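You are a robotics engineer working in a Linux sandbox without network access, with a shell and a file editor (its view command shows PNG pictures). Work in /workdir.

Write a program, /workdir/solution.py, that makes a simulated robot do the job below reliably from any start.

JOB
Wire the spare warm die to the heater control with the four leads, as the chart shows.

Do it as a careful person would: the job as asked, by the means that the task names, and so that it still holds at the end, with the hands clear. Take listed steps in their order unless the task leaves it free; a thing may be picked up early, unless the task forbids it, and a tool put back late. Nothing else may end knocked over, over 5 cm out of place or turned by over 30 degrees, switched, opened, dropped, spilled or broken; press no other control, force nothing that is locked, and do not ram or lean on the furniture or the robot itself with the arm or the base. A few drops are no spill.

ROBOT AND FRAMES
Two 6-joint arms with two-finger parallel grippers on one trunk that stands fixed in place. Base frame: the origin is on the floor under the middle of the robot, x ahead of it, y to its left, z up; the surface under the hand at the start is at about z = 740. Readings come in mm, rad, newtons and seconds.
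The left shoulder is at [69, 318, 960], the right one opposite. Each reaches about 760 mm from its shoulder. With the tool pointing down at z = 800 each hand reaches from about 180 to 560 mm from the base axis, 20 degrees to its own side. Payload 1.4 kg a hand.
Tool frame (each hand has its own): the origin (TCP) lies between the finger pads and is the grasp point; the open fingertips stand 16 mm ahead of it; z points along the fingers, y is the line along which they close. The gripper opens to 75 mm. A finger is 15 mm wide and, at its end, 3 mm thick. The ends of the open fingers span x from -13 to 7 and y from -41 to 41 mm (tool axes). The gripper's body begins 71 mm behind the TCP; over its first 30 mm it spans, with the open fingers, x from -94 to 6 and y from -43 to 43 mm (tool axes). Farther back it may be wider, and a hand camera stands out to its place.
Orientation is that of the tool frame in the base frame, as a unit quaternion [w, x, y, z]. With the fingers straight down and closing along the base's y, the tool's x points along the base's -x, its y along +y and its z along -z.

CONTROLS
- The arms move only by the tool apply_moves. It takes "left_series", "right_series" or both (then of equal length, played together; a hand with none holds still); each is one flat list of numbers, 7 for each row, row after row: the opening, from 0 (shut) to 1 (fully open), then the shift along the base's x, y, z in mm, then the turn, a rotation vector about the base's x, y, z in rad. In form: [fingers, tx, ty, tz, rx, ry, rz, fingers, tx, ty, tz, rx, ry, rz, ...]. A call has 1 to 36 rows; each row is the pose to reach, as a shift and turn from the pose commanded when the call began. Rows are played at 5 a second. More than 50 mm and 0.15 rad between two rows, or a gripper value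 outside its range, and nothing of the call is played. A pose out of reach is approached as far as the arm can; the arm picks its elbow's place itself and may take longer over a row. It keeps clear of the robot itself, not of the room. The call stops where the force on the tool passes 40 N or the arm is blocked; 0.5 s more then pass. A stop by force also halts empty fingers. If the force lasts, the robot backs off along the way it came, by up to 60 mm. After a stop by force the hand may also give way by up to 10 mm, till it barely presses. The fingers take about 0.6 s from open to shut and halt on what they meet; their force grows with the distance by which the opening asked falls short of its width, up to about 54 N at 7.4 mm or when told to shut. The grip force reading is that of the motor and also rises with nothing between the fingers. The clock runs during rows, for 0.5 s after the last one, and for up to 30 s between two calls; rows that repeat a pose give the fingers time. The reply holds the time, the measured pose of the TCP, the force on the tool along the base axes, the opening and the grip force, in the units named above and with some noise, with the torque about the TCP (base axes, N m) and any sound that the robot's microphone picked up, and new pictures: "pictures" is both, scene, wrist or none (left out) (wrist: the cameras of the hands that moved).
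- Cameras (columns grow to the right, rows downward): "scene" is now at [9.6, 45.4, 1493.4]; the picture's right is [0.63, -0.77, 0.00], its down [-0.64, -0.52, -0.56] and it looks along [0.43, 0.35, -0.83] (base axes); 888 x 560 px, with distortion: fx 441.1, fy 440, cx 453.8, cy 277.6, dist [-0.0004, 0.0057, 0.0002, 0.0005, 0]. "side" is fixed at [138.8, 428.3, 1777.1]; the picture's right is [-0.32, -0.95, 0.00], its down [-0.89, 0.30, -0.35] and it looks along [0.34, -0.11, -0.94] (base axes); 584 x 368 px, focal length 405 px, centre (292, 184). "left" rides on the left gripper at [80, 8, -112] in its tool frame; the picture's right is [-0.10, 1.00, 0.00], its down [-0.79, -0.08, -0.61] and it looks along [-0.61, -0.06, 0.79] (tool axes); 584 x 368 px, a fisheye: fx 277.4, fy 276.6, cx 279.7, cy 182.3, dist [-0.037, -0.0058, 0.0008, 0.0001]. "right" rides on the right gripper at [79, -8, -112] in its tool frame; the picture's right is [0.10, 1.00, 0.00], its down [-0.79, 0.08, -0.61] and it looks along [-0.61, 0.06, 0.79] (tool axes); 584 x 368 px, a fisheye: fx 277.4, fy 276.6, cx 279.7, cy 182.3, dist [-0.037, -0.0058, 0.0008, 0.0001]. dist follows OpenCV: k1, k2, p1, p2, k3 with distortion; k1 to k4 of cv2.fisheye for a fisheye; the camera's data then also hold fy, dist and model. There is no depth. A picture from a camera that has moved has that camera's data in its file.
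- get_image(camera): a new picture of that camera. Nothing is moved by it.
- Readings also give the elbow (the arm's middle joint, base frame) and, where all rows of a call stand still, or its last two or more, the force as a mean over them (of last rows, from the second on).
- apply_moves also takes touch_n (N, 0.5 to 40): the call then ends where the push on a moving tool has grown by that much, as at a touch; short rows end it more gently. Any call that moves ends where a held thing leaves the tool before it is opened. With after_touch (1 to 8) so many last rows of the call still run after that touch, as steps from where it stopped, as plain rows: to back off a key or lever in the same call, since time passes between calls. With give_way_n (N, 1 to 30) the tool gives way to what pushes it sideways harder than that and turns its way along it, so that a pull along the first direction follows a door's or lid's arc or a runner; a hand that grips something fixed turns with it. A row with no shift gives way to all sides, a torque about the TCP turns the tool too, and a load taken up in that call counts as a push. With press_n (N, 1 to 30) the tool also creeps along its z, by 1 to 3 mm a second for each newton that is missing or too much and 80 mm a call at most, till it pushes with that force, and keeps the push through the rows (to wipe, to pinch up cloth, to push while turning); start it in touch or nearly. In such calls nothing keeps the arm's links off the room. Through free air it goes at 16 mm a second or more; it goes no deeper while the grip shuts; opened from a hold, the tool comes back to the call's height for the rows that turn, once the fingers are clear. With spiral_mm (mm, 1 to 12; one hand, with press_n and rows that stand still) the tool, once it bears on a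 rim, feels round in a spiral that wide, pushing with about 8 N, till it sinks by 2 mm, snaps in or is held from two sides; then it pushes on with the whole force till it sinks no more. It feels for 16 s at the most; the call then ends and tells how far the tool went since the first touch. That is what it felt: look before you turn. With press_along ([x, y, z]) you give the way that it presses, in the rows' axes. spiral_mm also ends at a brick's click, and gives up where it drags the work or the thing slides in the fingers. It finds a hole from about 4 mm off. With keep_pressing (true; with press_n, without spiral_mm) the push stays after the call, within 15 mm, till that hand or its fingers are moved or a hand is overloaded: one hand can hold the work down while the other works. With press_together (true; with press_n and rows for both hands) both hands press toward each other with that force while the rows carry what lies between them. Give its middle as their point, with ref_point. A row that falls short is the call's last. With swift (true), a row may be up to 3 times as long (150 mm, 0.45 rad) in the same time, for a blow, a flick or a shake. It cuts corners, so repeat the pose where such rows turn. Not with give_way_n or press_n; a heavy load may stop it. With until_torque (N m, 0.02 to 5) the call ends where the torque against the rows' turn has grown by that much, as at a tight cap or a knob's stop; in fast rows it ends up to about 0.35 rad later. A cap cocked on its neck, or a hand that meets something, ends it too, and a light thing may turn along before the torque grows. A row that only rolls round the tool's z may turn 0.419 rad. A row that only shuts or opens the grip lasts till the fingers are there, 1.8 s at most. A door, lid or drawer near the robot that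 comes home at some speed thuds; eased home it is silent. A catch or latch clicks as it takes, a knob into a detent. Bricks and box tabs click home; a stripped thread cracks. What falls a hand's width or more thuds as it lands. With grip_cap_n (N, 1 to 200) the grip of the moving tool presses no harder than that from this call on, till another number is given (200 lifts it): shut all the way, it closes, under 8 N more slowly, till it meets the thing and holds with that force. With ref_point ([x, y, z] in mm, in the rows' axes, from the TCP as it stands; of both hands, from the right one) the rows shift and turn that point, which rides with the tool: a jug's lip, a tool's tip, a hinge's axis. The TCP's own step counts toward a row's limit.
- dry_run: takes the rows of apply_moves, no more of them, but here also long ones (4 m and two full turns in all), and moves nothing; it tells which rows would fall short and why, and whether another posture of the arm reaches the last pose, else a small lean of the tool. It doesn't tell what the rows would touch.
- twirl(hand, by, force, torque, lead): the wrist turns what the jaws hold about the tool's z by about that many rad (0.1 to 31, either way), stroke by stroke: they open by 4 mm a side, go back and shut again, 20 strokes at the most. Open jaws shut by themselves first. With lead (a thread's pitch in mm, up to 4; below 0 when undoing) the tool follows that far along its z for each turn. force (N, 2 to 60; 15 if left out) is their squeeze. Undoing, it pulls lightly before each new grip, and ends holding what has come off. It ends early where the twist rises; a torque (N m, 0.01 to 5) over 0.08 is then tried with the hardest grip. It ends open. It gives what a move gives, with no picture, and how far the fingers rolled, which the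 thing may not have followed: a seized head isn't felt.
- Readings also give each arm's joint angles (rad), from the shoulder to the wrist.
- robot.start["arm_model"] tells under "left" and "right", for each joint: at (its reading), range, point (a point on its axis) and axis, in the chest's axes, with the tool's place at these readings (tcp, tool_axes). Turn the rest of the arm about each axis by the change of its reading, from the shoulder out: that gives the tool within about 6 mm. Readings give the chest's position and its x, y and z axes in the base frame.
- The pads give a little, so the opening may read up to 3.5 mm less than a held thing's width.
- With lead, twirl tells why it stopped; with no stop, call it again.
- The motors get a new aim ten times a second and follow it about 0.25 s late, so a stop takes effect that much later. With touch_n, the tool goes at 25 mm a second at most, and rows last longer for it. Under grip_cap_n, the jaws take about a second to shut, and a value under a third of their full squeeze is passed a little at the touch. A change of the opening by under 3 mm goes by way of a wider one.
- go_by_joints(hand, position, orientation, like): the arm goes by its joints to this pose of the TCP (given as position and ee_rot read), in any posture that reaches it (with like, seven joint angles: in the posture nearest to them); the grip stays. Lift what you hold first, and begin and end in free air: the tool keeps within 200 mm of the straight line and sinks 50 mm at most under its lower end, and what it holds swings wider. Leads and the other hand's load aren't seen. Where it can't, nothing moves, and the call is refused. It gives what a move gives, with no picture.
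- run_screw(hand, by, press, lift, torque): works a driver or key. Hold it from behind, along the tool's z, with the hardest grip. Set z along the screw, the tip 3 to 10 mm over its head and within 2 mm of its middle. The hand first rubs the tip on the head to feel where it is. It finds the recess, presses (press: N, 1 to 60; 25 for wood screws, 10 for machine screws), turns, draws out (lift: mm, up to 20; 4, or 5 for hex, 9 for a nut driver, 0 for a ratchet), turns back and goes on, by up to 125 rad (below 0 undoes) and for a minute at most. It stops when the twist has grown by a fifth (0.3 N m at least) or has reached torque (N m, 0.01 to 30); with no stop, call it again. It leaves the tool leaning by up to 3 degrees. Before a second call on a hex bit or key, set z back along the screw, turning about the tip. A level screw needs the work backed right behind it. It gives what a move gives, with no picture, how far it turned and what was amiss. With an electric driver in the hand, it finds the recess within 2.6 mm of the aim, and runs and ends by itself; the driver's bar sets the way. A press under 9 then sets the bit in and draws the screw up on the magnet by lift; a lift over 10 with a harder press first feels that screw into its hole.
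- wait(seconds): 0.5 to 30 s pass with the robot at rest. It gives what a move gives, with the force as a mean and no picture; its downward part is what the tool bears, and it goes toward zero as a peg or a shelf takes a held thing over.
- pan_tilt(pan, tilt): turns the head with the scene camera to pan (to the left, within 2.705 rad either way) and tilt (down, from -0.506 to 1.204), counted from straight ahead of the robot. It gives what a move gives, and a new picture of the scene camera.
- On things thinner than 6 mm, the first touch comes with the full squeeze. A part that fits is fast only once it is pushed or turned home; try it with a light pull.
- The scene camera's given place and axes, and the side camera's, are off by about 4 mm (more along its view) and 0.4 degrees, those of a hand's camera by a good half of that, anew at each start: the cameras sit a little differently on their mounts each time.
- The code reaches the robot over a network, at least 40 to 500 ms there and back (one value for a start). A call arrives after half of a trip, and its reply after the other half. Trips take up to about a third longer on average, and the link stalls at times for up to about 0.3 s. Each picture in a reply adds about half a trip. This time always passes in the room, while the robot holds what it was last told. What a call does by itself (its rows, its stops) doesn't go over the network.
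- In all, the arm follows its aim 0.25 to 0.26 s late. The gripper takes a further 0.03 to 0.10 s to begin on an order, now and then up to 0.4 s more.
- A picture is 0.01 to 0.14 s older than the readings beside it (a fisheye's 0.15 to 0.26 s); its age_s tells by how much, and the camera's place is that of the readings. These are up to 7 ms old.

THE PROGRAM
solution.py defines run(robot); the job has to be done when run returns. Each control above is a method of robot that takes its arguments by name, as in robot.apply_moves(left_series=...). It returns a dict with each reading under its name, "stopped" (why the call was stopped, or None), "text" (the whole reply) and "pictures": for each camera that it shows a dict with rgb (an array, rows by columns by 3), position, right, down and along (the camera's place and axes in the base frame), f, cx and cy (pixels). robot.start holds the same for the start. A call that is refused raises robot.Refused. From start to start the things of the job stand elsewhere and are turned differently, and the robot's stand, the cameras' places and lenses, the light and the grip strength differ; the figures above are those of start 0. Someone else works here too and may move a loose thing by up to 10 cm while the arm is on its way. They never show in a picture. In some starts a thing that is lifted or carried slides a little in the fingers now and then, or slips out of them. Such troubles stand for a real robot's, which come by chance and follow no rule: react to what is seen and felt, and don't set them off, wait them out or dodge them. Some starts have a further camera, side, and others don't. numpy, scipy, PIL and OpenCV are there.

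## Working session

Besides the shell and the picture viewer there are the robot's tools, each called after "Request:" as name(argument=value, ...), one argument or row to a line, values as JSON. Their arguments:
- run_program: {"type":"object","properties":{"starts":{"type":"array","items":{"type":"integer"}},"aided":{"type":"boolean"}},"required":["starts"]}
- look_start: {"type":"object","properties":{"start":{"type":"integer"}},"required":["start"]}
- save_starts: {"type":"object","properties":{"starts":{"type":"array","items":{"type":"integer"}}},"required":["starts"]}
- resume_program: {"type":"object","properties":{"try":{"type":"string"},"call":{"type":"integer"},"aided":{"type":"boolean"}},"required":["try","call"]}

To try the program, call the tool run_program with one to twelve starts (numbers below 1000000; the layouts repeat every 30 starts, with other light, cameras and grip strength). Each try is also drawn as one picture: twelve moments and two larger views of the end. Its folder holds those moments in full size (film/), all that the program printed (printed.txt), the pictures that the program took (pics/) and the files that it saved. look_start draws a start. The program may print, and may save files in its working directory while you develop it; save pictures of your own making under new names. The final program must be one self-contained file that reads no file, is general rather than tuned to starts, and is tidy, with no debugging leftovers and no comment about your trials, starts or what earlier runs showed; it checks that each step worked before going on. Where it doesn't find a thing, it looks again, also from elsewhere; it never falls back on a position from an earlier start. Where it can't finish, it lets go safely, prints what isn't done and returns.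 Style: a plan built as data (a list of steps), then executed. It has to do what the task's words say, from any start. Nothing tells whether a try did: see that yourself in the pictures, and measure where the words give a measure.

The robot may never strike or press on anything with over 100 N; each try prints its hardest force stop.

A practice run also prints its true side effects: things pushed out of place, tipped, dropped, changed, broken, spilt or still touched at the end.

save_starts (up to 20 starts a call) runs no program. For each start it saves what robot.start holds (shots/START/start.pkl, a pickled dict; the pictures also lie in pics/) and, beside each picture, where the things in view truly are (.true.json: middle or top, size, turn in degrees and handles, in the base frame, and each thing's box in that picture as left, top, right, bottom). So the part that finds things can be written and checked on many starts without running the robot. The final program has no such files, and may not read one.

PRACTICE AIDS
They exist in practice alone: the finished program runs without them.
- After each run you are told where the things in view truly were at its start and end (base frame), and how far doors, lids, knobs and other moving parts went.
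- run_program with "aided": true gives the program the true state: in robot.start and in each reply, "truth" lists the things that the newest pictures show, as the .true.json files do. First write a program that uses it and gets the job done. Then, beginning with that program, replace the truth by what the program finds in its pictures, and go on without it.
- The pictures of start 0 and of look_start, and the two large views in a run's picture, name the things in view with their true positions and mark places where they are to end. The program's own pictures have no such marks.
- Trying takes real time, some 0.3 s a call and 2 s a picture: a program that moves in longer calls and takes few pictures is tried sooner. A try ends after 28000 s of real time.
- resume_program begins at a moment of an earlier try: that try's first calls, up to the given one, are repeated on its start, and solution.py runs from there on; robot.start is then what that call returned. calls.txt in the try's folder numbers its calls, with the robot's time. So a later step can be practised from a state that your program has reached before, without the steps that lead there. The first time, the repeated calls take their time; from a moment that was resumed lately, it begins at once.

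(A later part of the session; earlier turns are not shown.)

```bash
cd /workdir; cat src/d_survey.py src/d_tchart.py src/e_kin.py src/f_arm.py
```

```text
# ---------------------------------------------------------------- the view from above

MAP_HEIGHT = 4.0
HANGING = (0, 135, 290), (41, 13, 0)  # ways along the cable from a seated plug, and how high it hangs there


def bench_map(view, image, height, centre, half_size, scale, yaw=0.0):
    """image straightened onto a level plane, up being along yaw; and the place of each pixel."""
    right, up = grid(*half_size, scale)
    points = carry(flat_pose(*centre[:2], BENCH + height, yaw), np.stack([up, -right, 0 * up], axis=-1))
    return sample(image, view.project(points)), points


def top_looks(scale):
    """The looks of the two box tops: each with its middle in the rig's frame."""
    right, up = grid(BOX_SIZE[1] / 2 - 3, BOX_SIZE[0] / 2 - 3, scale)
    depth = up + BOX_SIZE[0] / 2
    for side, height in BOX_HEIGHTS.items():
        middle = side * BOX_MIDDLE
        look = sum(ink(name, right - middle + y, depth - 16) for name, y in SOCKETS.items() if side * y > 0)
        if side > 0:
            look = -look - (0.5 + 0.5 * np.cos(right * 2 * np.pi / 10.05)) * (np.abs(right) < 73) * (np.abs(depth - 61) < 22)
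        else:
            look = look + 0.25 * (np.abs(right) < 60) * (depth > 32)
        yield np.array([BOX_SIZE[0] / 2, middle, height]), blur(look.astype(np.float32), 1.2 * scale)


def find_rig(view, near):
    """The rig's frame from the looks of the box tops, and how well they match."""
    scale, half = 0.5, np.array([350.0, 350.0])
    looks = list(top_looks(scale))

    def search(centre, half, yaws):
        best = 0.0, pose(centre)
        for yaw in yaws:
            total = 0
            for (middle, look), weight in zip(looks, (0.6, 0.4)):
                margin = np.array(look.shape[::-1]) // 2 / scale
                image, _ = bench_map(view, view.grey, middle[2], centre + about(Z, yaw) @ middle, half + margin, scale, yaw)
                total = total + weight * likeness(image, look, 8)
            value, offset = peak(total)
            if value > best[0] and offset is not None:
                best = value, flat_pose(*(centre + about(Z, yaw) @ (X * offset[1] - Y * offset[0]) / scale)[:2], BENCH, yaw)
        return best

    value, rig = search(near, half, np.angle(spot(near)) + np.arange(-81, 82, 3) * DEG)
    value, rig = search(rig[:3, 3], half / 25, yaw_of(rig) + np.arange(-3, 3.1, 0.5) * DEG)
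    return rig, value


def box_distance(points, boxes):
    """The distance of each point from the nearest of some boxes (low corner, high corner); negative inside."""
    boxes = np.asarray(boxes, float)
    beyond = np.maximum(boxes[:, 0] - points[..., None, :], points[..., None, :] - boxes[:, 1])
    return (np.linalg.norm(np.maximum(beyond, 0), axis=-1) + np.minimum(beyond.max(axis=-1), 0)).min(axis=-1)


def plug_boxes(sockets):
    """Boxes round the plugs in these sockets."""
    return [((-45, SOCKETS[name] - 9, SOCKET_HEIGHT - 10), (0, SOCKETS[name] + 9, SOCKET_HEIGHT + 9)) for name in sockets]


def hidden(view, rig, points, boxes):
    """Which points of the bench lie behind some boxes, as the camera sees it."""
    eye, points = carry(inverse(rig), view.pose[:3, 3]), carry(inverse(rig), points)
    covered = np.zeros(points.shape[:-1], bool)
    for box in np.array(boxes):
        shares = (box[:, None, None] - eye) / (points - eye + 1e-9)
        covered |= shares.min(axis=0).max(axis=-1) < np.minimum(shares.max(axis=0).min(axis=-1), 1)
    return covered


def cable_points(paint, points, scale, spacing):
    """Places along the middle of the cable in a straightened map, and the cable's yaw at each."""
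    smooth, radius = blur(paint, 1.5 * scale), round(9 * scale)
    free = np.pad(np.ones((len(paint) - 2 * radius, paint.shape[1] - 2 * radius), np.uint8), radius)
    rows, cols = np.nonzero(smooth > 0.3)
    disc = np.hypot(*grid(radius, radius, 1)) <= radius
    found = []
    for index in np.argsort(-smooth[rows, cols]):
        row, col = rows[index], cols[index]
        if free[row, col]:
            cv2.circle(free, (int(col), int(row)), round(spacing * scale), 0, -1)
            window = np.s_[row - radius:row + radius + 1, col - radius:col + radius + 1]
            near, weights = points[window][disc][:, :2], paint[window][disc] ** 2 + 1e-6
            spreads, axes = np.linalg.eigh(np.cov(near.T, aweights=weights))
            if spreads[0] < 0.4 * spreads[1]:
                across = axes[:, 0] @ (np.average(near, axis=0, weights=weights) - points[row, col, :2])
                found.append((*(points[row, col, :2] + across * axes[:, 0]), np.arctan2(axes[1, 1], axes[0, 1])))
    return np.reshape(found, (-1, 3))


class Lead:
    """What a picture shows of a lead on the bench: its loose plugs, and (x, y, yaw) along its cable."""

    def __init__(self, view, colour, paint, points, scale, anchors):
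        thick = blur(paint, 5 * scale)
        tops = np.argwhere((thick > 0.55) & (thick == cv2.dilate(thick, np.ones((round(30 * scale),) * 2))))
        found = [search_plug(view, colour, np.r_[points[row, col, :2], BENCH + BODY[2]], 7.5, np.arange(0, 360, 15) * DEG) for row, col in tops[:12]]
        self.plugs = []
        for plug, score in sorted(found, key=lambda item: -item[1]):
            if score > 0.9 and len(self.plugs + anchors) < 2 and all(np.linalg.norm(plug[:2, 3] - other[:2, 3]) > 20 for other in self.plugs):
                self.plugs.append(plug)
        self.cable = cable_points(paint, points, scale, 9)
        for plug in self.plugs:
            self.cable = self.cable[np.linalg.norm(self.cable[:, :2] - plug[:2, 3], axis=1) > 24]
        self.spots = spot(self.cable)
        self.heights = self.allow_for_hanging(view.pose[:3, 3], anchors)
        parts = [(self.spots, CABLE_RADIUS + 0.15 * self.heights)]
        for plug in self.plugs:
            for first, last, radius in ((-BODY[0] - BOOT, -BODY[0], 4), (-8, 8, BODY[1]), (BODY[0], BODY[0] + PIN[colour] - 3, 3)):
                parts.append((spot(carry(plug, np.outer(np.linspace(first, last, 4), X))), radius))
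        self.outline = np.concatenate([places for places, _ in parts])
        self.radii = np.concatenate([np.full(len(places), radius) for places, radius in parts])

    def allow_for_hanging(self, eye, anchors):
        """Put the cable that hangs from seated plugs where it is, not where it seems to lie. Gives its heights above the bench."""
        heights, drop = np.zeros(len(self.spots)), eye[2] - BENCH - MAP_HEIGHT
        for anchor in anchors:
            seeming = spot(eye) + (anchor - spot(eye)) * drop / (eye[2] - BENCH - SOCKET_HEIGHT)
            heights = np.maximum(heights, np.interp([length_of(path) for path in self.trace(seeming)], *HANGING))
        self.spots += (spot(eye) - self.spots) * heights / drop
        return heights

    def trace(self, origin):
        """For each point of the cable, the places that lead from it to origin."""
        places = np.r_[self.spots, origin]
        hops = places[:, None] - places
        askew = np.abs(np.sin(np.angle(hops) - np.r_[self.cable[:, 2], 0]))
        askew[:, -1] = 0
        _, before = dijkstra(np.abs(hops) * (1 + np.abs(hops) / 15 + askew + askew.T) + 1e-6, indices=len(places) - 1, return_predecessors=True)
        paths = []
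        for index in range(len(self.spots)):
            path = [index]
            while before[path[-1]] >= 0:
                path.append(before[path[-1]])
            paths.append(places[path])
        return paths


def socket_pose(rig, socket, gap=0.0):
    """The pose of a plug in line with a socket, its body this far from the front."""
    return rig @ pose((-gap - BODY[0], SOCKETS[socket], SOCKET_HEIGHT))


def anchor_at(rig, socket):
    """Where the cable leaves a plug in this socket."""
    return spot(carry(socket_pose(rig, socket), -X * (BODY[0] + BOOT)))


def find_plugged(view, rig, socket, colour):
    """How far the body of a plug in this socket stands from the front, and to the left; None if there is no such plug."""
    home = socket_pose(rig, socket)
    plug, score = search_plug(view, colour, carry(home, -10 * X), 15, [yaw_of(rig)])
    plug, _ = fit_plug(view, colour, plug, np.r_[3, 3, 0.01, 0.01, 0.01, 6 * DEG], (2, 1.5, 1.5))
    ahead, aside, _ = carry(inverse(home), plug[:3, 3])
    debug("gap", socket, round(-ahead, 1), round(aside, 1), round(score, 2))  #D
    return np.array([-ahead, aside]) if score > 0.5 and abs(aside) < 7 and -ahead < PIN[colour] else None


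def find_leads(view, rig, filled):
    """The leads on the bench, given the sockets that each of them fills."""
    scale, leads = 0.5, {}
    area = carry(rig, (-40, 0, 0)), (585, 265), scale, yaw_of(rig)
    _, points = bench_map(view, view.grey, MAP_HEIGHT, *area)
    seen = ~hidden(view, rig, points, RIG_BOXES[:3] + [CHART_BOX])
    for colour, sockets in filled.items():
        paint = bench_map(view, view.paint(colour), MAP_HEIGHT, *area)[0] * seen * ~hidden(view, rig, points, plug_boxes(sockets))
        leads[colour] = Lead(view, colour, paint, points, scale, [anchor_at(rig, socket) for socket in sockets])
    return leads


# ---------------------------------------------------------------- the chart

BAR_LENGTH, ROW_PITCH, LABEL_OFFSET = 121.0, 32.0, 20.5  # in units in which its letters match the socket labels


def find_bar(view, colour):
    """The left and right end of this colour's bar on the chart, in pixels; None if there is none."""
    count, labels, stats, _ = cv2.connectedComponentsWithStats((view.paint(colour) > 0.4).astype(np.uint8))
    best = 0, None
    for label in np.flatnonzero((stats[:, cv2.CC_STAT_AREA] > 100) & (stats[:, cv2.CC_STAT_AREA] < 2500)):
        pixels = np.argwhere(labels == label)[:, ::-1].astype(float)
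        spreads, axes = np.linalg.eigh(np.cov(pixels.T))
        width, length = np.sqrt(12 * spreads)
        if 8 < length / width < 35 and len(pixels) > 0.8 * width * length and length > best[0]:
            along = axes[:, 1] * np.sign(axes[0, 1])
            best = length, pixels.mean(axis=0) + np.outer(np.percentile((pixels - pixels.mean(axis=0)) @ along, (0.5, 99.5)), along)
    return best[1]


def read_chart(view):
    """For each colour, its socket on the heater and on the die holder; None if the chart cannot be read."""
    bars = {colour: find_bar(view, colour) for colour in PIN}
    if any(ends is None for ends in bars.values()):
        return None
    colours = sorted(bars, key=lambda colour: bars[colour][:, 1].mean())
    places = np.array([(x, -row * ROW_PITCH) for row in range(len(colours)) for x in (0, BAR_LENGTH)])
    homography, _ = cv2.findHomography(places, np.vstack([bars[colour] for colour in colours]))
    right, up = grid(12, 13, FINE)

    def score(name, x, row):
        values = []
        for letter, offset in letters(name):
            patch = sample(view.grey, cv2.perspectiveTransform(np.dstack([right + x + 0.85 * offset, up - row * ROW_PITCH]), homography))
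            values.append(likeness(patch, -blur(ink(letter, *grid(8, 9.5, FINE)).astype(np.float32), 0.7 * FINE)).max())
        return np.mean(values)

    columns = []
    for side, x in ((1, -LABEL_OFFSET), (-1, BAR_LENGTH + LABEL_OFFSET)):
        names = [name for name, y in SOCKETS.items() if side * y > 0]
        scores = [{name: score(name, x, row) for name in names} for row in range(len(colours))]
        ranked = sorted((sum(row[name] for row, name in zip(scores, order)), order) for order in itertools.permutations(names))
        if ranked[-1][0] < 0.65 * len(names) or ranked[-1][0] - ranked[-2][0] < 0.12:
            return None
        columns.append(ranked[-1][1])
    return dict(zip(colours, zip(*columns)))


# ---------------------------------------------------------------- the arm's build

# Each link: the shift to its joint and that joint's axis. Then the shift to the TCP.
LINKS = [((0, 0, 0), Z), ((20, 0, 0), Y), ((0, 0, 264), Y), ((-60, 0, 245), Y), ((0, 0, 74), X), ((0, 0, 0), Z)]
TOOL_OFFSET = np.array([44.0, 0.0, 166.3])
HAND_MIDDLE = np.array([-35.0, 0.0, -100.0])
CAMERA_PLACE, CAMERA_AXIS = np.array([80.0, 0.0, -112.0]), np.array([-0.61, 0.0, 0.79])
FINGER = np.array([(16, -4, 3), (4, -15, 7), (-8, -26, 11), (-20, -37, 15), (-33, -49, 20), (-47, -86, 25)])  # z, least x, thickness
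FULL_OPENING = 75.0
JOINT_RANGES = np.array([(-2.55, 2.55), (-1.53, 2.05), (0.55, 3.05), (-1.53, 1.53), (-1.53, 1.53), (-2.05, 2.05)])
JOINT_STIFFNESS = np.array([80e3, 80e3, 80e3, 10e3, 10e3, 10e3])  # N mm per rad
JOINT_GIVE = np.array([0.75, 0.75, 0.9, 2.9, 2.9, 2.9]) * 1e-6  # rad per N mm that the readings do not show
HAND_WEIGHT = 20.0


def tool_pose(place, yaw, pitch, roll=0.0):
    """Fingers down, then leant to point along yaw by pitch, then rolled about that level direction."""
    return pose(place, about(Z, yaw) @ about(X, roll) @ about(Y, np.pi - pitch))


def chain(shoulder, joints):
    """The frames of the six joints and of the tool."""
    frames = [pose(shoulder)]
    for (shift, axis), angle in zip(LINKS, joints.T):
        frames.append(frames[-1] @ pose(shift, about(axis, angle)))
    return frames[1:] + [frames[-1] @ pose(TOOL_OFFSET)]


def solve_joints(shoulder, tool):
    """The joint angles for a tool pose, with the elbow up; the arm is stretched if it falls short."""
    x, y, z = (carry(tool, -TOOL_OFFSET) - shoulder).T
    azimuth = np.arctan2(y, x)
    axes = about(Z, -azimuth) @ tool[..., :3, :3]
    lean = np.arctan2(axes[..., 0, 2], axes[..., 2, 2])
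    out = np.hypot(x, y) - LINKS[1][0][0] - LINKS[4][0][2] * np.sin(lean)
    up = z - LINKS[4][0][2] * np.cos(lean)
    upper, (back, _, along) = LINKS[2][0][2], LINKS[3][0]
    fore = np.hypot(back, along)
    bend = np.arccos(np.clip((out * out + up * up - upper * upper - fore * fore) / (2 * upper * fore), -1, 1))
    bend = np.maximum(bend, JOINT_RANGES[2, 0] + np.arctan2(back, along))
    lift = np.arctan2(out, up) - np.arctan2(fore * np.sin(bend), upper + fore * np.cos(bend))
    elbow = bend - np.arctan2(back, along)
    tilt, spin = -np.arcsin(np.clip(axes[..., 1, 2], -1, 1)), np.arctan2(axes[..., 1, 0], axes[..., 1, 1])
    return np.stack([azimuth, lift, elbow, wrap(lean - lift - elbow), tilt, spin], axis=-1)


def joint_room(joints):
    return np.minimum(joints - JOINT_RANGES[:, 0], JOINT_RANGES[:, 1] - joints).min(axis=-1)


@functools.lru_cache(maxsize=None)
def hand_points(opening, fineness=1):
    """Points on the skin of fingers, gripper and hand camera, in the tool's frame."""
    points, steps = [], np.linspace(0, len(FINGER) - 1, (len(FINGER) - 1) * fineness + 1)
    for z, front, thick in zip(*(np.interp(steps, range(len(FINGER)), column) for column in FINGER.T)):
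        points += itertools.product(np.linspace(front, 6.5, 2 + int(-front / 30)), (-opening / 2 - thick, opening / 2 + thick), (z,))
    points += itertools.product(np.linspace(-94, 6, 4), (-43, 0, 43), (-71, -101))
    points += itertools.product((-84, -4), (-40, 40), (-140, -180, -220))
    points += itertools.product((70, 89, 108), (-23, 0, 23), (-103, -123, -143))
    return np.array(points, float)


# ---------------------------------------------------------------- moving

class Setback(Exception):
    """A step did not work out; the text says why."""


class Arm:
    """One arm, moved in true poses: the errors of its joints and camera mount are learnt from pictures."""

    # How far off they may be: the joints' zeros, the arm's foot, and the shift and turn of the camera's mount.
    ERROR_SPREAD = np.r_[np.array([1, 0.7, 0.7, 2.5, 2.5, 3]) * DEG, 20, 20, 8, [2.5] * 3, [0.3 * DEG] * 3]

    def __init__(self, robot, side):
        self.robot, self.side = robot, side
        self.shoulder = np.array([60.0, 300.0 if side == "left" else -300.0, 960.0])
        self.errors, self.sightings = np.zeros(len(self.ERROR_SPREAD)), []
        self.take(robot.start)
        self.aim, self.opening, self.snapped = self.reading, min(self.width, FULL_OPENING), False

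    def take(self, reply):
        w, *axis = reply[f"{self.side}_ee_rot"]
        self.reading = pose(reply[f"{self.side}_position"], Rotation.from_quat([*axis, w]).as_matrix())
        self.width = reply[f"{self.side}_grip_width"]

    def joints(self, tool):
        return solve_joints(self.shoulder, tool)

    def tool_at(self, joints):
        return chain(self.shoulder, joints)[-1]

    def swings(self, joints, point):
        """How a point of the tool moves as each joint turns."""
        *frames, tool = chain(self.shoulder, joints)
        axes = np.stack([frame[..., :3, :3] @ axis for frame, (_, axis) in zip(frames, LINKS)], axis=-2)
        return np.cross(axes, carry(tool, [point]) - np.stack([frame[..., :3, 3] for frame in frames], axis=-2))

    def joint_errors(self, joints, errors):
        return errors[:6] - JOINT_GIVE * HAND_WEIGHT * self.swings(joints, HAND_MIDDLE)[..., 2]

    def corrected(self, reading, errors):
        joints = self.joints(reading)
        tool = self.tool_at(joints + self.joint_errors(joints, errors)) @ inverse(self.tool_at(joints)) @ reading
        return shifted(tool, errors[6:9])

    def learn(self, view, points, pixels):
        """Refit the errors to all landmarks seen so far."""
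        self.sightings.append((view, points, pixels))
        readings, mounts = np.stack([(seen.reading, seen.mount) for seen, _, _ in self.sightings], axis=1)

        def misses(errors):
            cameras = self.corrected(readings, errors) @ mounts @ small_pose(errors[9:])
            return np.concatenate([(seen.project(known, camera) - found).ravel() for (seen, known, found), camera in zip(self.sightings, cameras)])

        for slack in (10, 1.5) if len(self.sightings) < 4 else (1.5,):
            self.errors = robust_fit(lambda errors: misses(errors) / slack, self.ERROR_SPREAD, self.errors)

    @property
    def tool(self):
        return self.corrected(self.reading, self.errors)

    def read_joints(self, tool):
        """The joints' readings at a true pose."""
        joints = self.joints(shifted(tool, -self.errors[6:9]))
        return joints - self.joint_errors(joints, self.errors)

    def order(self, tool, force=(0, 0, 0), point=(0, 0, 0)):
        """The pose to command so that the soft arm gets to a true pose and pushes with force at a point of the tool."""
        joints = self.read_joints(tool)
        return self.tool_at(joints + self.swings(joints, point) @ force * (1 / JOINT_STIFFNESS + JOINT_GIVE))

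    @property
    def loaded_tool(self):
        """The true pose while the arm pushes on something."""
        joints = self.joints(self.reading)
        give = JOINT_GIVE * JOINT_STIFFNESS * (joints - self.joints(self.aim))
        return self.corrected(self.tool_at(joints + give), self.errors)

    def play(self, orders, opening=None, step=35.0, hold=1, touching=False, look=False, leash=np.inf):
        """Go through commanded poses in short rows, or with a leash until the hand trails by that much. Gives the last reply."""
        if opening is not None:
            self.opening = opening
        poses = [self.aim]
        for goal in orders:
            begin = poses[-1]
            shift, twist = difference(goal, begin)
            count = int(max(np.linalg.norm(shift) / step, np.linalg.norm(twist) / 0.11)) + 1
            poses += [pose(begin[:3, 3] + shift * k / count, turn(twist * k / count) @ begin[:3, :3]) for k in range(1, count + 1)]
        poses = poses[1:] + poses[-1:] * (hold + look)
        while poses:
            count = 20 if leash == np.inf or len(poses) < 5 else 3
            batch, poses = [self.aim] + poses[:count], poses[count:]
            options = {"pictures": "wrist"} if look and not poses else {}
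            reply = self.robot.apply_moves(**self.series(batch[1:]), **options)
            self.take(reply)
            self.snapped |= "snap" in reply["text"]
            self.aim, short = batch[-1], re.search(r"out of reach.*?row (\d+)", reply["text"])
            trail = np.linalg.norm(difference(self.aim, self.reading)[0])
            debug("     trail", round(trail)) if leash < np.inf and trail > 12 else 0  #D
            if reply["stopped"] or trail > (8 if short and not touching else leash):
                self.aim = self.reading
                return reply
            if short and touching:
                self.aim = batch[int(short[1]) - 1]
                return reply
        if not touching:
            shift, twist = difference(self.reading, self.aim)
            self.aim = pose(self.aim[:3, 3] + 0.7 * shift, turn(0.7 * twist) @ self.aim[:3, :3])
        return reply

    def settle(self, goal):
        """Go to a true pose nearby, making up for the joints' friction."""
        order = self.order(goal)
        for _ in range(3):
            self.play([order], step=8, touching=True)
            miss = goal[:3, 3] - self.tool[:3, 3]
            debug("     settle", miss)  #D
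            if abs(miss[2]) < 0.8 and np.linalg.norm(miss) < 2.5:
                break
            order = shifted(order, 0.8 * np.clip(miss, -3, 3))

    def series(self, orders):
        """Commanded poses as the robot takes them."""
        rows = [np.zeros(7)]
        for goal in orders:
            shift, twist = difference(goal, self.aim)
            if twist @ rows[-1][4:] < -1:
                twist *= 1 - 2 * np.pi / np.linalg.norm(twist)
            rows.append(np.r_[self.opening / FULL_OPENING, shift, twist])
        return {f"{self.side}_series": np.ravel(rows[1:]).tolist()}

    def can_follow(self, route):
        """Whether the robot's own body lets the hand go through these true poses."""
        return "short" not in self.robot.dry_run(**self.series(self.order(route)))["text"]

    def view(self, reply=None):
        """What the hand's camera sees, from its true pose."""
        pictures = reply["pictures"] if reply and self.side in reply["pictures"] else self.robot.get_image(camera=self.side)["pictures"]
        view = View(pictures[self.side])
        view.reading, view.mount = self.reading, inverse(self.reading) @ view.pose
        view.pose = self.tool @ view.mount @ small_pose(self.errors[9:])
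        return view

    def sweep(self, begin, end):
        """Poses from about begin to about end, with all joints turning evenly and within their ranges."""
        first, last = (np.clip(self.read_joints(tool), *(JOINT_RANGES + (0.06, -0.06)).T) for tool in (begin, end))
        count = min(int(np.abs(last - first).max() / 0.1) + 2, 30)
        return self.corrected(self.tool_at(np.linspace(first, last, count)), self.errors)
```

```bash
cd /workdir; cat src/g_cell.py
```

```text
# ---------------------------------------------------------------- planning

ROBOT_BOXES = [((-200, -415, 700), (152, 415, 868)), ((15, 255, 850), (105, 345, 1080)), ((15, -345, 850), (105, -255, 1080))]
# The hand's pitch, and how far a plug's middle lies ahead of the TCP, so that the hand stays above the boxes while the plug goes home.
HOLDS = [(37 * DEG, 11.0), (32 * DEG, 15.0)]
PLUG_OPENING, CABLE_OPENING, WIDE_OPENING = 25.0, 15.0, 45.0
PLUG_WIDTHS, DIAGONAL_WIDTH, CABLE_WIDTHS = (11.5, 15.5), 19.5, (1.0, 3.8)  # what the shut fingers may read
OVER_CABLES = 6.0  # with the fingertips that high, a plug can be taken from between cables
STIFF_LENGTH = 85.0  # so much of a lead follows the fingers like a rod
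CLEAR_OF_FRONTS = -35.0  # a loose end that lies nearer gets dragged along the boxes, where no finger reaches it
NO_LOAD = np.zeros((0, 3))


def held_pose(hold):
    """A plug that is held in this way, in the tool's frame."""
    return inverse(tool_pose((-hold[1], 0, 12), 0, hold[0]))


class Approach:
    """A way into a socket: the hold, the roll about the pin, and how far before the front the pin's tip is aimed.

    Where the robot's body is near, the plug comes in swung aside about its tip, and straightens as it enters.
    """

    def __init__(self, colour, socket, hold, roll, spare, swing):
        self.colour, self.socket, self.hold, self.roll, self.swing = colour, socket, hold, roll, swing
        self.pin, self.standoff, self.tip = PIN[colour], PIN[colour] + spare, X * (BODY[0] + PIN[colour])

    def plug(self, rig, gap):
        """The plug's pose while its body stands this far from the front."""
        swung = about(Z, self.swing * ramp(gap, self.pin - 8, self.pin))
        return socket_pose(rig, self.socket, gap) @ pose(self.tip, swung) @ pose(-self.tip, about(X, self.roll))


def lying(place, yaw, radius):
    return flat_pose(place.real, place.imag, BENCH + radius, yaw)


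class Grip:
    """A way to take a plug, or the cable, from the bench.

    The hand leans along the target's x, or against it, and is rolled about that line. It may stand askew: the fingers square a plug up.
    The fingertips come down to the bench, or stay above it by rise.
    """

    def __init__(self, colour, target, on_plug=True, hold=HOLDS[0], roll=0.0, skew=0.0, backward=False, rise=0.0):
        self.colour, self.target, self.on_plug, self.hold, self.roll, self.backward = colour, target, on_plug, hold, roll, backward
        self.rise, self.on_edge = rise, False  # a twisted cable may stand its plug on edge
        self.opening, self.radius = (PLUG_OPENING + 22 * abs(skew), BODY[2]) if on_plug else (CABLE_OPENING, CABLE_RADIUS)
        self.skin = hand_points(round(self.opening))
        self.effort = 1.2 * abs(roll) + (0.35 + 6 * roll ** 2) * (not on_plug) + 0.4 * abs(skew) + 1.2 * skew ** 2 + rise / 20
        self.yaw = skew + np.pi * backward
        tool, up = tool_pose(-hold[1] * X, 0, hold[0], roll), about(X, roll) @ Z
        lowest = carry(tool, self.skin[:4])[:, 2].min()
        self.offset = flat_pose(0, 0, rise, self.yaw) @ shifted(tool, -up * (self.radius + lowest) / up[2])

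    def tool(self, lift=0.0):
        """The hand's pose with the fingertips this far above the bench."""
        return shifted(self.target @ self.offset, Z * lift)

    def moved(self, place, yaw):
        """The same hold, upright, with the target at another place on the bench."""
        return Grip(self.colour, lying(place, yaw, self.radius), self.on_plug, self.hold, backward=self.backward, rise=self.rise)


def plugging_grips(colour, target, hold):
    """The grips from which a plug can go straight into a socket."""
    return [Grip(colour, target, True, hold, roll * DEG, skew * DEG) for roll in (0, -13, 13) for skew in (0, -12, 12, -24, 24, -35, 35)]


def moving_grips(colour, target, on_plug, backward, rise=0.0):
    """The grips by which a plug or the cable can be laid elsewhere."""
    rolls, skews = ((0, -10, 10, -23, 23), (0, -25, 25)) if on_plug else ((0, -8, 8, -15, 15, -23, 23), (0,))
    return [Grip(colour, target, on_plug, (pitch * DEG, (0.27 if on_plug else 0.2) * pitch), roll * DEG, skew * DEG, backward, rise)
            for pitch in (15, 0, 35) for roll in rolls for skew in skews if abs(roll) < 20 or pitch < 20 and not rise]


def drag(path, places):
    """Where the far end of a long piece of lead gets to, and its heading, when the near end is pulled to places."""
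    run = np.r_[0, np.cumsum(np.abs(np.diff(path)))]
    nodes = np.interp(np.linspace(0, run[-1], int(run[-1] / 50) + 2), run, path)
    points = np.tile(nodes[:, None], len(places))
    for share in np.linspace(0, 1, 13)[1:]:
        points[0] = nodes[0] + share * (places - nodes[0])
        for k, link in enumerate(np.abs(np.diff(nodes))):
            way = points[k + 1] - points[k]
            points[k + 1] = points[k] + way * link / np.maximum(np.abs(way), link)
    return points[-1], np.angle(points[-1] - points[-2])


def swing(path, places, turns):
    """The same for a stiff piece that is also turned."""
    return places + (path[-1] - path[0]) * np.exp(1j * turns), np.angle(path[-1] - path[-2]) + turns


def foresee(path, places, turns):
    """The same for any piece once it is let go, with the doubt (0 to 1) of it. The cable behind a stiff piece springs it partly back."""
    along = np.angle(path[-1] - path[0])
    if length_of(path) > STIFF_LENGTH:
        ends, headings = drag(path, places)
        return ends, headings, ramp(np.abs(ends - path[-1]), 0, 25)
    behind, _ = drag(path[0] - np.exp(1j * along) * np.array([0, 90]), places)
    tension = wrap(np.angle(places - behind) - along - turns)
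    return *swing(path, places, turns + 0.45 * tension), np.minimum(length_of(path) / 200 + np.abs(tension) / 4, 1)


class Planner:
    """What is known of the bench, and the choice of grips and routes."""

    FIELD = np.arange(-400, 301, 20.0), np.arange(-640, 641, 32.0), np.arange(0, 360, 15) * DEG  # plug poses in the rig's frame

    def __init__(self, arm, rig, wiring):
        self.arm, self.rig, self.wiring = arm, rig, wiring
        self.leads, self.approaches, self.seated = {}, {}, set()
        self.tried = []  # where leads were gripped
        self.aimed = {colour: [] for colour in wiring}  # which way a plug was meant to point, for each move since the last success
        self.daring = np.inf  # how much hindrance is put up with

    def local(self, places):
        return (places - spot(self.rig[:3, 3])) * np.exp(-1j * yaw_of(self.rig))

    def open_bench(self, local):
        """Which places in the rig's frame lie before the boxes and in plain view."""
        ahead = (local * np.exp(1j * yaw_of(self.rig))).real + self.rig[0, 3]
        return (local.real > BENCH_EDGE + 30) & (local.real < -60) & (np.abs(local.imag) < 450) & (ahead > 225)

    def rig_clearance(self, tool, points):
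        """The least distance of points of the tool from the rig, its plugs and the chart."""
        return box_distance(carry(inverse(self.rig) @ tool, points), RIG_BOXES + [CHART_BOX] + plug_boxes(self.seated)).min(axis=-1)

    def body_clearance(self, tool, points):
        """The same for the robot's body."""
        return box_distance(carry(self.arm.order(tool), points), ROBOT_BOXES).min(axis=-1)

    def clearance(self, tool, points):
        return np.minimum(self.rig_clearance(tool, points), self.body_clearance(tool, points) - 3)

    def room(self, tool):
        return joint_room(self.arm.read_joints(tool))

    # ------------------------------------------------------------ routes

    def danger(self, route, points, margin):
        """By how much a route falls short of the room that the hand and the joints should have."""
        lacks = np.maximum([14 - self.rig_clearance(route, points), margin - self.body_clearance(route, points), 300 * (0.04 - self.room(route))], 0)
        return (lacks.max(axis=1) + lacks.mean(axis=1)).sum()

    def raised(self, tool, level, points, margin):
        """The best pose at a level above the tool's, and the cost of the way there."""
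        rise = Z * max(0, level - tool[2, 3])
        ways = [shifted(tool, np.linspace(0, rise + aside, 5)) for aside in (0, -35 * self.rig[:3, 0], 40 * X)]
        costs = [self.danger(way, points, margin) / 2 + 2 * (way is not ways[0]) for way in ways]
        return ways[np.argmin(costs)][-1], min(costs)

    def route(self, goal, points, height, margin):
        """A way from the hand's pose up, across and down to goal: low, direct, and clear of the rig and the robot's body."""
        arm, best = self.arm, (np.inf, None)
        for lift in (0, 30, 70, 120, 180):
            (first, up), (last, down) = (self.raised(end, BENCH + height + lift, points, margin) for end in (arm.tool, goal))
            swept = arm.sweep(first, last)
            straight = pose(np.linspace(first[:3, 3], last[:3, 3], len(swept)), swept[:, :3, :3])
            for bulge, route in itertools.product((0, 0.15, -0.15, 0.35, -0.35), (straight, swept)):
                cost = up + down + lift / 15 + 25 * abs(bulge)
                if cost < best[0]:
                    route = shifted(route, (route[:, :3, 3] - arm.shoulder) * np.outer(np.sin(np.linspace(0, np.pi, len(route))), (bulge, bulge, 0)))
                    cost += self.danger(route, points, margin) + max(0, BENCH + height - 20 - route[:, 2, 3].min())
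                    best = min(best, (cost, route), key=lambda option: option[0])
        debug("route risk", round(best[0], 1)) if best[0] > 12 else 0  #D
        return np.r_[best[1], [goal]]

    def looking_poses(self, count):
        """Easy poses, as unlike each other as may be, from which the hand's camera sees the sockets."""
        stands = np.array(list(itertools.product((-120, -80, -170), (-60, 20, -140, 100, -220), (120, 80), (0, 35, -35, 70, -70), (35, 15), (0, 20, -20))))
        tools = tool_pose(stands[:, :3], *stands[:, 3:].T * DEG)
        rays = np.array([(0, y, SOCKET_HEIGHT) for y in SOCKETS.values()]) - carry(tools, [CAMERA_PLACE])
        ranges = np.linalg.norm(rays, axis=-1)
        seen = (rays @ tools[:, :3, :3] @ CAMERA_AXIS > 0.75 * ranges) & (rays[..., 0] > 0.55 * ranges) & (ranges < 330)
        tools = self.rig @ tools[seen.sum(axis=1) >= 3]
        tools = tools[(self.room(tools) > 0.15) & (self.clearance(tools, hand_points(20)) > 30)]
        joints, chosen = self.arm.joints(tools) * (1.5, 1.5, 1.5, 1, 1, 0.5), [0]
        while len(chosen) < min(count, len(tools)):
            chosen.append(np.linalg.norm(joints[:, None] - joints[chosen], axis=2).min(axis=1).argmax())
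        return tools[chosen[:1] + sorted(chosen[1:], key=lambda index: joints[index, 0] - 3 * joints[index, 5])]

    def best_approach(self, colour, socket):
        """The way of holding a plug that leaves the hand most room, from before the socket to home."""
        best = np.inf, None
        for hold, roll, spare, swing in itertools.product(HOLDS, np.arange(-30, 31, 5) * DEG, (12, 8), np.array([0, 3, 6]) * DEG):
            cost = abs(roll) + 0.4 * (hold != HOLDS[0]) + (12 - spare) / 20 + 6 * swing
            if cost < best[0]:
                approach = Approach(colour, socket, hold, roll, spare, swing)
                tools = np.array([approach.plug(self.rig, gap) for gap in (approach.standoff, approach.pin, 1)]) @ inverse(held_pose(hold))
                cost += (max(0, 0.3 - self.room(tools).min()) * 6 + max(0, 10 - self.body_clearance(tools, hand_points(14)).min()) / 6
                         + max(0, 3 - self.rig_clearance(tools[-1], hand_points(14, 12))) / 2)
                best = min(best, (cost, approach), key=lambda option: option[0])
        debug("approach", socket, round(best[0], 2), best[1].hold[1], round(best[1].roll / DEG), best[1].standoff, round(best[1].swing / DEG))  #D
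        return best[1]

    # ------------------------------------------------------------ grips

    def strain(self, grip):
        """What speaks against a grip at each of its targets: zero where it is easy, infinite where it cannot be done."""
        tools = grip.tool().reshape(-1, 4, 4)
        room, free = self.room(tools), np.zeros(len(tools))
        within = room > 0.08
        if within.any():
            room[within] = np.minimum(room[within], self.room(shifted(tools[within], 45 * Z)))
            free[within] = self.clearance(tools[within], grip.skin)
        return np.where((room > 0.08) & (free > 8), grip.effort + ramp(room, 0.25, 0.08) / 2 + ramp(free, 20, 8), np.inf)

    def hindrance(self, grip, with_pin=False):
        """What speaks against a grip because other cable lies where the fingers come down, or on the pin; and earlier tries there."""
        place, least = spot(grip.target[:3, 3]), 50.0
        for colour, lead in self.leads.items():
            near = (lead.outline - place) * np.exp(-1j * yaw_of(grip.target))
            foreign = (colour != grip.colour) | (np.abs(near.imag) > 7 + 0.5 * np.abs(near.real))
            zones = [(near * np.exp(-1j * grip.yaw), 13, np.where(2 * lead.radii < grip.rise, 3, grip.opening / 2 + 3))]
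            zones += [(near - BODY[0] - PIN[grip.colour] / 2, PIN[grip.colour] / 2 + 3, 3)] * with_pin
            for places, length, width in zones:
                gaps = np.maximum(np.abs(places.real) - length, np.abs(places.imag) - width) - lead.radii
                least = gaps[foreign].min(initial=least)
        tries = sum(colour == grip.colour and on_plug == grip.on_plug and abs(before - place) < 15 for colour, on_plug, before in self.tried)
        hindrance = np.interp(least, (-8, -2, 0, 6), (5, 2.5, 0.8, 0)) + 1.2 * tries
        return hindrance if hindrance < self.daring else np.inf

    def plug_move(self, colour, limit):
        """The best grip from which a loose plug can go straight into a socket, and that socket; None if there is none.

        The lead's other loose end must not lie beyond limit, toward the boxes.
        """
        lead, best = self.leads[colour], (2.2, None)
        ends = [paths[0][-1] for paths in self.loose_ends(colour) if paths]
        for own, plug in enumerate(lead.plugs):
            if any(self.local(end).real > limit for end in ends[:own] + ends[own + 1:]):
                continue
            to_left = (self.local(spot(plug[:3, 3])) - self.local(lead.outline.mean())).imag
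            socket = max(set(self.wiring[colour]) - self.seated, key=lambda name: SOCKETS[name] * to_left)
            for grip in plugging_grips(colour, plug, self.approaches[socket].hold):
                cost = self.strain(grip)[0] + self.hindrance(grip, True)
                if cost < best[0]:
                    best = cost, (grip, socket)
                    grip.info = round(cost, 2), round(self.hindrance(grip, True), 2)  #D
        return best[1]

    # ------------------------------------------------------------ laying a lead elsewhere

    def work_left(self):
        """For each pose of a plug on the bench, about how many moves it needs before it can be plugged in."""
        x, y, yaw = np.meshgrid(*self.FIELD, indexing="ij")
        open_bench = self.open_bench(x + 1j * y)
        plugs, work = self.rig @ flat_pose(x[open_bench], y[open_bench], BODY[2], yaw[open_bench]), np.full(x.shape, np.inf)
        direct = [self.strain(grip) for grip in plugging_grips(None, plugs, HOLDS[0])]
        movable = [self.strain(grip) for backward in (False, True) for grip in moving_grips(None, plugs, True, backward) if grip.effort < 0.3]
        work[open_bench] = np.minimum(0.6 * np.min(direct, axis=0), 1.2 + 0.4 * np.min(movable, axis=0))
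        way = ndimage.distance_transform_edt(np.tile(work > 0.5, 3), sampling=(20, 32, 15))
        return np.tile(np.minimum(work, 2) + 0.4 * (wrap(yaw) / np.pi) ** 2, 3) + way / 200

    def outlooks(self):
        """The same where the plug's pose is foreseen well, and where only roughly."""
        return [ndimage.gaussian_filter(self.work_left, spread, mode="nearest") for spread in ((0.6, 0.4, 1), (1.4, 0.9, 3))]

    def outlook(self, colour, places, yaws, doubt=0.0):
        """What speaks against a plug coming to lie at these poses; with full doubt they are only roughly foreseen."""
        (xs, ys, turns), local = self.FIELD, self.local(places)
        cells = [(local.real - xs[0]) / 20, (local.imag - ys[0]) / 32, len(turns) * (1 + (yaws - yaw_of(self.rig)) / (2 * np.pi) % 1)]
        sure, rough = (ndimage.map_coordinates(field, cells, order=1, mode="nearest") for field in self.outlooks)
        others = np.concatenate([lead.outline for name, lead in self.leads.items() if name != colour] + [[np.inf]])
        crowded = np.mean([ramp(np.abs((places + ahead * np.exp(1j * yaws))[:, None] - others).min(axis=1), 42, 14) for ahead in (-5, 20)], axis=0)
        return (1 - doubt) * sure + doubt * (rough + 0.25) + (1.2 - 0.3 * doubt) * crowded

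    def anchors(self, colour):
        return [anchor_at(self.rig, socket) for socket in self.wiring[colour] if socket in self.seated]

    def destinations(self, colour, slack, turns):
        """Places in front of the boxes to which a point of a lead can be taken, slack being its way to a seated end; each with each turn."""
        places = spot(carry(self.rig, [(x, y, 0) for x in range(-250, -60, 20) for y in range(-420, 421, 30) if self.open_bench(np.array(x + 1j * y))]))
        for anchor in self.anchors(colour):
            places = places[np.abs(places - anchor) < slack]
        return (axis.ravel() for axis in np.meshgrid(places, turns))

    def plug_rest(self, grip, held_at):
        """A grip that lays a held plug down where it is easy to take again."""
        places, turns = self.destinations(grip.colour, CABLE_LENGTH - 80, np.arange(-90, 91, 15) * DEG)
        yaws = yaw_of(held_at) + turns
        best = np.argmin(self.outlook(grip.colour, places, yaws) + np.abs(places - spot(held_at[:3, 3])) / 500 + np.abs(turns) / 4
                         + self.strain(grip.moved(places, yaws)))
        return grip.moved(places[best], yaws[best])

    def loose_ends(self, colour):
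        """For each loose end, the path to its plug from each point of the cable. The place of an unseen plug is guessed."""
        lead, ends = self.leads[colour], []
        boots = [spot(carry(plug, -X * (BODY[0] + BOOT))) for plug in lead.plugs]
        for plug, boot in zip(lead.plugs, boots):
            ends.append([np.r_[path, spot(plug[:3, 3])] for path in lead.trace(boot)])
        known = boots + self.anchors(colour)
        while len(known) < 2 and len(lead.spots) > 1:
            origin = known[0] if known else max(lead.trace(lead.spots[0]), key=length_of)[0]
            longest = max(lead.trace(origin), key=lambda path: length_of(path) * (np.abs(np.diff(path[:-1])).max(initial=0) < 90))
            way = longest[0] - longest[min(3, len(longest) - 1)]
            missing = np.clip(CABLE_LENGTH - length_of(longest), 0, CABLE_LENGTH if boots or self.anchors(colour) else 60)
            beyond = longest[0] + (missing + BOOT + BODY[0]) * np.exp(1j * np.angle(way))
            ends.append([np.r_[path, beyond] for path in lead.trace(longest[0] + 0.1 * way)])
            known.append(longest[0])
        return ends

    def holds(self, colour):
        """The grips by which a lead may be moved, the best first: each with its cost and its paths to the loose ends."""
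        lead, ends, found = self.leads[colour], self.loose_ends(colour), []
        if not len(lead.spots) or not ends:
            return found
        on_cable = [(lying(place, along, CABLE_RADIUS), paths)
                    for place, along, height, paths in zip(lead.spots, lead.cable[:, 2], lead.heights, zip(*ends))
                    if height < 14 and all(length_of(path[:-1]) > (14 if end < len(lead.plugs) else 35) for end, path in enumerate(paths))]
        on_plugs = []
        for own, plug in enumerate(lead.plugs):
            place, nearest = spot(plug[:3, 3]), np.argmin([length_of(path) for path in ends[own]])
            on_plugs.append((plug, [spot(carry(plug, [0 * X, X])) if end == own else np.r_[place, paths[nearest]] for end, paths in enumerate(ends)]))
        kinds = (False, on_cable, 0), (True, on_plugs, 0), (True, on_plugs, OVER_CABLES)
        for (on_plug, targets, rise), backward in itertools.product(kinds, (False, True)):
            if targets:
                styles = moving_grips(colour, np.array([target for target, _ in targets]), on_plug, backward, rise)
                costs = np.array([self.strain(grip) + abs(grip.hold[0] - 15 * DEG) / 3 for grip in styles])
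                for (target, paths), cost, style in zip(targets, costs.min(axis=0), costs.argmin(axis=0)):
                    grip = copy.copy(styles[style])
                    grip.target, path = target, min(paths, key=length_of)
                    doubt = length_of(path) / 400 + np.abs(np.diff(path[:-1])).max(initial=9) / 100
                    found.append((cost + self.hindrance(grip) + doubt, grip, paths))
        return sorted((item for item in found if item[0] < np.inf), key=lambda item: item[0])

    def best_move(self, grip, paths):
        """Where to take a gripped lead so that its plugs come to lie well: the cost, and the grip there."""
        start, nearest = spot(grip.target[:3, 3]), min(map(length_of, paths))
        turns = np.arange(-120, 121, 15) * DEG if nearest < STIFF_LENGTH else np.arange(-45, 46, 15) * DEG
        slack = max([CABLE_LENGTH + BOOT + BODY[0] - nearest - 45] + [abs(start - anchor) for anchor in self.anchors(grip.colour)])
        places, turns = self.destinations(grip.colour, slack, turns)
        if not len(places):
            return np.inf, None
        there = grip.moved(places, yaw_of(grip.target) + turns)
        change = self.arm.read_joints(there.tool()) - self.arm.read_joints(grip.tool())
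        line = self.local(np.linspace(start, places, 20))
        costs = (self.strain(there) / 2 + np.abs(places - start) / 400 + np.abs(turns) / 5
                 + 3 * ((line.real > 0) & (np.abs(line.imag) < 255))[2:].any(axis=0))
        tether = self.leads[grip.colour].spots
        tether = tether[np.abs(tether[:, None] - np.concatenate(paths)).min(axis=1) > 15]
        for colour, lead in self.leads.items():
            crossings = tether[np.abs(tether[:, None] - lead.spots).min(axis=1, initial=99) < 12]
            if len(self.anchors(colour)) == 2 and len(crossings):
                span = sum(np.abs(places - anchor) for anchor in self.anchors(colour)) - np.abs(crossings - start).min()
                costs += 3 * ramp(span, CABLE_LENGTH - 30, CABLE_LENGTH + 40)
        costs[np.abs(change[:, 0] - change[:, 5] - turns) > np.pi / 2] = np.inf
        places, turns, costs = (values[costs < np.inf] for values in (places, turns, costs))
        if not len(places):
            return np.inf, None
        idle, stride = 1, 45 + 20 * min(len(self.aimed[grip.colour]), 4)
        expected = []  #D
        for path in sorted(paths, key=length_of, reverse=True):
            ends, headings, doubt = foresee(path, places, turns)
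            stays = ramp(np.abs(ends - path[-1] + 30 * (np.exp(1j * headings) - np.exp(1j * np.angle(path[-1] - path[-2])))), stride, 15)
            costs += 2 * np.maximum(self.outlook(grip.colour, ends, headings, doubt), 1.5 * stays)
            costs += 2 * ramp(self.local(ends).real, CLEAR_OF_FRONTS - 20, CLEAR_OF_FRONTS + 10)
            idle = np.minimum(idle, stays)
            if length_of(path) > STIFF_LENGTH:
                costs += 1.5 * np.maximum(((places - start) * np.exp(-1j * np.angle(path[-1] - start))).real, 0) / length_of(path)
            if length_of(path) < 220:
                costs += 2 * ramp(self.local(swing(path, places, turns)[0]).real, BENCH_EDGE + 45, BENCH_EDGE)
            expected.append((length_of(path), ends, headings))  #D
        costs += 2 * idle + sum(0.5 * ramp(np.cos(headings - heading), 0, 0.7) for heading in self.aimed[grip.colour][-4:])
        best = costs.argmin()
        there = grip.moved(places[best], yaw_of(grip.target) + turns[best])
        there.heading = headings[best]
        there.expected = [(ends[best], headings[best]) for _, ends, headings in sorted(expected, key=lambda item: item[0])]  #D
        return costs[best], there

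    def relay(self, colour):
        """The grips, before and after, that best bring the loose ends of a lead to hand; None if there are none."""
        best, taken = (np.inf, None), []
        for cost, grip, paths in self.holds(colour):
            place, yaw = spot(grip.target[:3, 3]), yaw_of(grip.target) + grip.yaw
            if len(taken) < 20 and all(abs(place - other) > 25 or abs(wrap(yaw - heading)) > 2 for other, heading in taken):
                taken.append((place, yaw))
                more, there = self.best_move(grip, paths)
                if cost + more < best[0]:
                    best = cost + more, (grip, there)
                    grip.info = round(cost, 2), round(more, 2), [round(length_of(path)) for path in paths]  #D
        return best[1]

    def next_move(self, colour):
        """A grip on a plug and its socket, or some grip and where to take it; None if nothing can be done."""
        impatience = 20 * max(0, sum(item[0] == colour for item in self.tried) - 4)
        return self.plug_move(colour, CLEAR_OF_FRONTS + impatience) or self.relay(colour) or self.plug_move(colour, np.inf)
```

```bash
cd /workdir; cat src/g_tinsert.py dev/harness.py; ls runs | tail -12
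```

```text
# ---------------------------------------------------------------- a plug at its socket

class Insertion:
    """A held plug that is moved along the line of its socket, by feel."""

    def __init__(self, arm, approach, rig, held):
        self.arm, self.approach, self.rig, self.held = arm, approach, rig, held
        self.steer, arm.snapped = np.zeros(3), False

    def place(self):
        """Of the pin's tip, from where it belongs."""
        tip = self.approach.tip
        return carry(inverse(socket_pose(self.rig, self.approach.socket)) @ self.arm.loaded_tool @ self.held, tip) - tip

    def depth(self):
        return self.approach.pin + self.place()[0]

    def push(self, onward, force):
        """Send the plug this much farther, with this force behind it. Gives the way gained."""
        arm, before = self.arm, self.place()[0]
        goal = self.approach.plug(self.rig @ pose(self.steer), max(-before - onward, -3)) @ inverse(self.held)
        reply = arm.play([arm.order(goal, self.rig[:3, 0] * force, carry(self.held, self.approach.tip))], step=9, touching=True)
        debug("      push", force, self.place(), self.steer[1:], true_plug(self.approach.colour, arm.tool[:3, 3]))  #D
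        if "out of reach" in reply["text"] and not arm.snapped:
            raise Setback("the robot's own body is in the way")
        if not arm.opening and not arm.snapped and not PLUG_WIDTHS[0] < arm.width < DIAGONAL_WIDTH:
            raise Setback("the plug has slipped in the fingers")
        return self.place()[0] - before

    def press(self, force, limit):
        """Push, ever harder where the plug sticks, until it snaps. Tells whether the pin is so far in that the plug may be let go."""
        for _ in range(40):
            depth = self.depth()
            if self.arm.snapped or force > (limit if depth > 5 or self.approach.pin < 15 else 8):
                break
            if depth < 8:
                self.steer[1:] = np.clip(self.steer[1:] - 0.6 * self.place()[1:], -7, 7)
            gain = self.push(4, force)
            force = max(0, force + (3 if gain < 1.5 else -2 if gain > 5 else 0))
        if self.arm.snapped:
            self.push(3, min(force + 2, 15))
            self.push(-2, 0)
            return True
        self.steer[1:] = 0
        self.push(0, 0)
        return depth > max(5, self.approach.pin / 2)

    def regrip(self):
        """Let the plug straighten in its socket, and take it again farther back."""
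        arm, back = self.arm, np.clip(19 + inverse(self.held)[0, 3], 0, 4)
        debug("     REGRIP", back)  #D
        arm.play([arm.aim], opening=arm.width + 7, hold=2, touching=True)
        self.held = self.held @ pose(back * X)
        self.push(-back, 0)
        arm.play([arm.aim], opening=0, hold=4, touching=True)

    def seat(self, limits):
        """Press with each limit of force in turn until the plug snaps. Tells whether its pin has got in."""
        entered = self.press(0, limits[0])
        for limit in limits[1:]:
            if entered and not self.arm.snapped:
                self.regrip()
                self.press(6, limit)
        return entered

    def withdraw(self, limit):
        """Draw the plug out with this force at most. Tells whether it came."""
        force = 0
        for _ in range(25):
            if self.depth() < self.approach.pin - self.approach.standoff + 3 or force > limit:
                break
            force = force + 3 if self.push(-6, -force) > -1.5 else force / 2
        return self.depth() < -3




# ================= dev harness
import pickle as _pickle, time as _time, traceback as _tb
np.set_printoptions(precision=1, suppress=True, linewidth=170, legacy='1.25')
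_DBG = None
def debug(*a):
    if _DBG: _print(f'[{SPY.n}]', *a, file=_DBG, flush=True)
_print = print
def print(*a):
    debug('PRINT', *a); _LAST[:] = a
    if LOUD: _print(*a)
_LAST = []; LOUD = globals().get('LOUD', False); CAP = globals().get('CAP', 1000)
class _Cap(BaseException): pass
def restore(robot, run, upto):
    f = open(f'/workdir/runs/{run}/log.pkl', 'rb'); st = None
    while True:
        try: n, t, d = _pickle.load(f)
        except EOFError: break
        if n > upto: break
        if t == 'survey': st = d
    job = Job(robot); job.rig, errors, seated, failures, job.wiring = st
    job.arm = job.arms[0]; job.arm.errors = errors; job.plan = Planner(job.arm, job.rig, job.wiring); job.plan.seated = seated; job.plan.tried = failures
    job.plan.approaches = {k: job.plan.best_approach(c, k) for c in job.wiring for k in job.wiring[c]}
    return job
def true_plug(colour, near):
    t = [t for t in SPY.truth or [] if t['name'] == colour + ' plug']
    if not t: return ''
    t = min(t, key=lambda t: np.linalg.norm(np.array(t['centre']) - near)); return t['centre'], t['tilt']
def _local(job, T): return np.r_[carry(inverse(job.rig), T[:3, 3])[:2], wrap(yaw_of(T) - yaw_of(job.rig)) / DEG].round()
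def describe(job, grip, goal):
    style = 'style', round(grip.hold[0] / DEG), round(grip.roll / DEG), round(grip.yaw / DEG), 'HIGH' * (grip.rise > 0)
    if goal in SOCKETS: debug('  PLUG', grip.colour, _local(job, grip.target), '->', goal, *style, grip.info)
    else: debug('  MOVEPLUG' if grip.on_plug else '  CABLE', grip.colour, _local(job, grip.target), '->', _local(job, goal.target), 'expect', *[_local(job, lying(*e, 0)) for e in goal.expected], *style, grip.info, 'plugs', [_local(job, p) for p in job.plan.leads[grip.colour].plugs])
class _Spy:
    def __init__(s, robot):
        s._r = robot; s.start = robot.start; s.Refused = robot.Refused; s.n = 0; s.truth = robot.start.get('truth'); s.t = 0
        s.f = open('log.pkl', 'wb'); s.note('start', robot.start)
    def note(s, tag, data):
        _pickle.dump((s.n, tag, data), s.f); s.f.flush()
    def __getattr__(s, name):
        def call(**kw):
            if s.n > CAP: raise _Cap()
            r = getattr(s._r, name)(**kw); s.n += 1; s.t = r.get('time_s', s.t)
            if r.get('truth'): s.truth = r['truth']
            s.note(name, (kw, r))
            if r.get('stopped'): debug('   !! stopped', r['stopped'])
            for line in r['text'].split('\n'):
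                if name != 'dry_run' and ('heard' in line or 'short' in line or 'left the' in line): debug('   ..', line[:200])
            return r
        return call
_run = run
def run(robot):
    global SPY, _DBG
    SPY = _Spy(robot); _DBG = open('debug.txt', 'w')
    try: _run(SPY)
    except _Cap: _LAST[:] = ['CAPPED']
    except Exception: debug(_tb.format_exc()); raise
    finally: _print(*_LAST * (not LOUD), 'calls', SPY.n, 'cpu %.0f' % _time.process_time())
033_start108
033_start97
034_start97
035_start97
036_start110
036_start111
036_start112
036_start113
036_start114
036_start116
036_start117
036_start118
```

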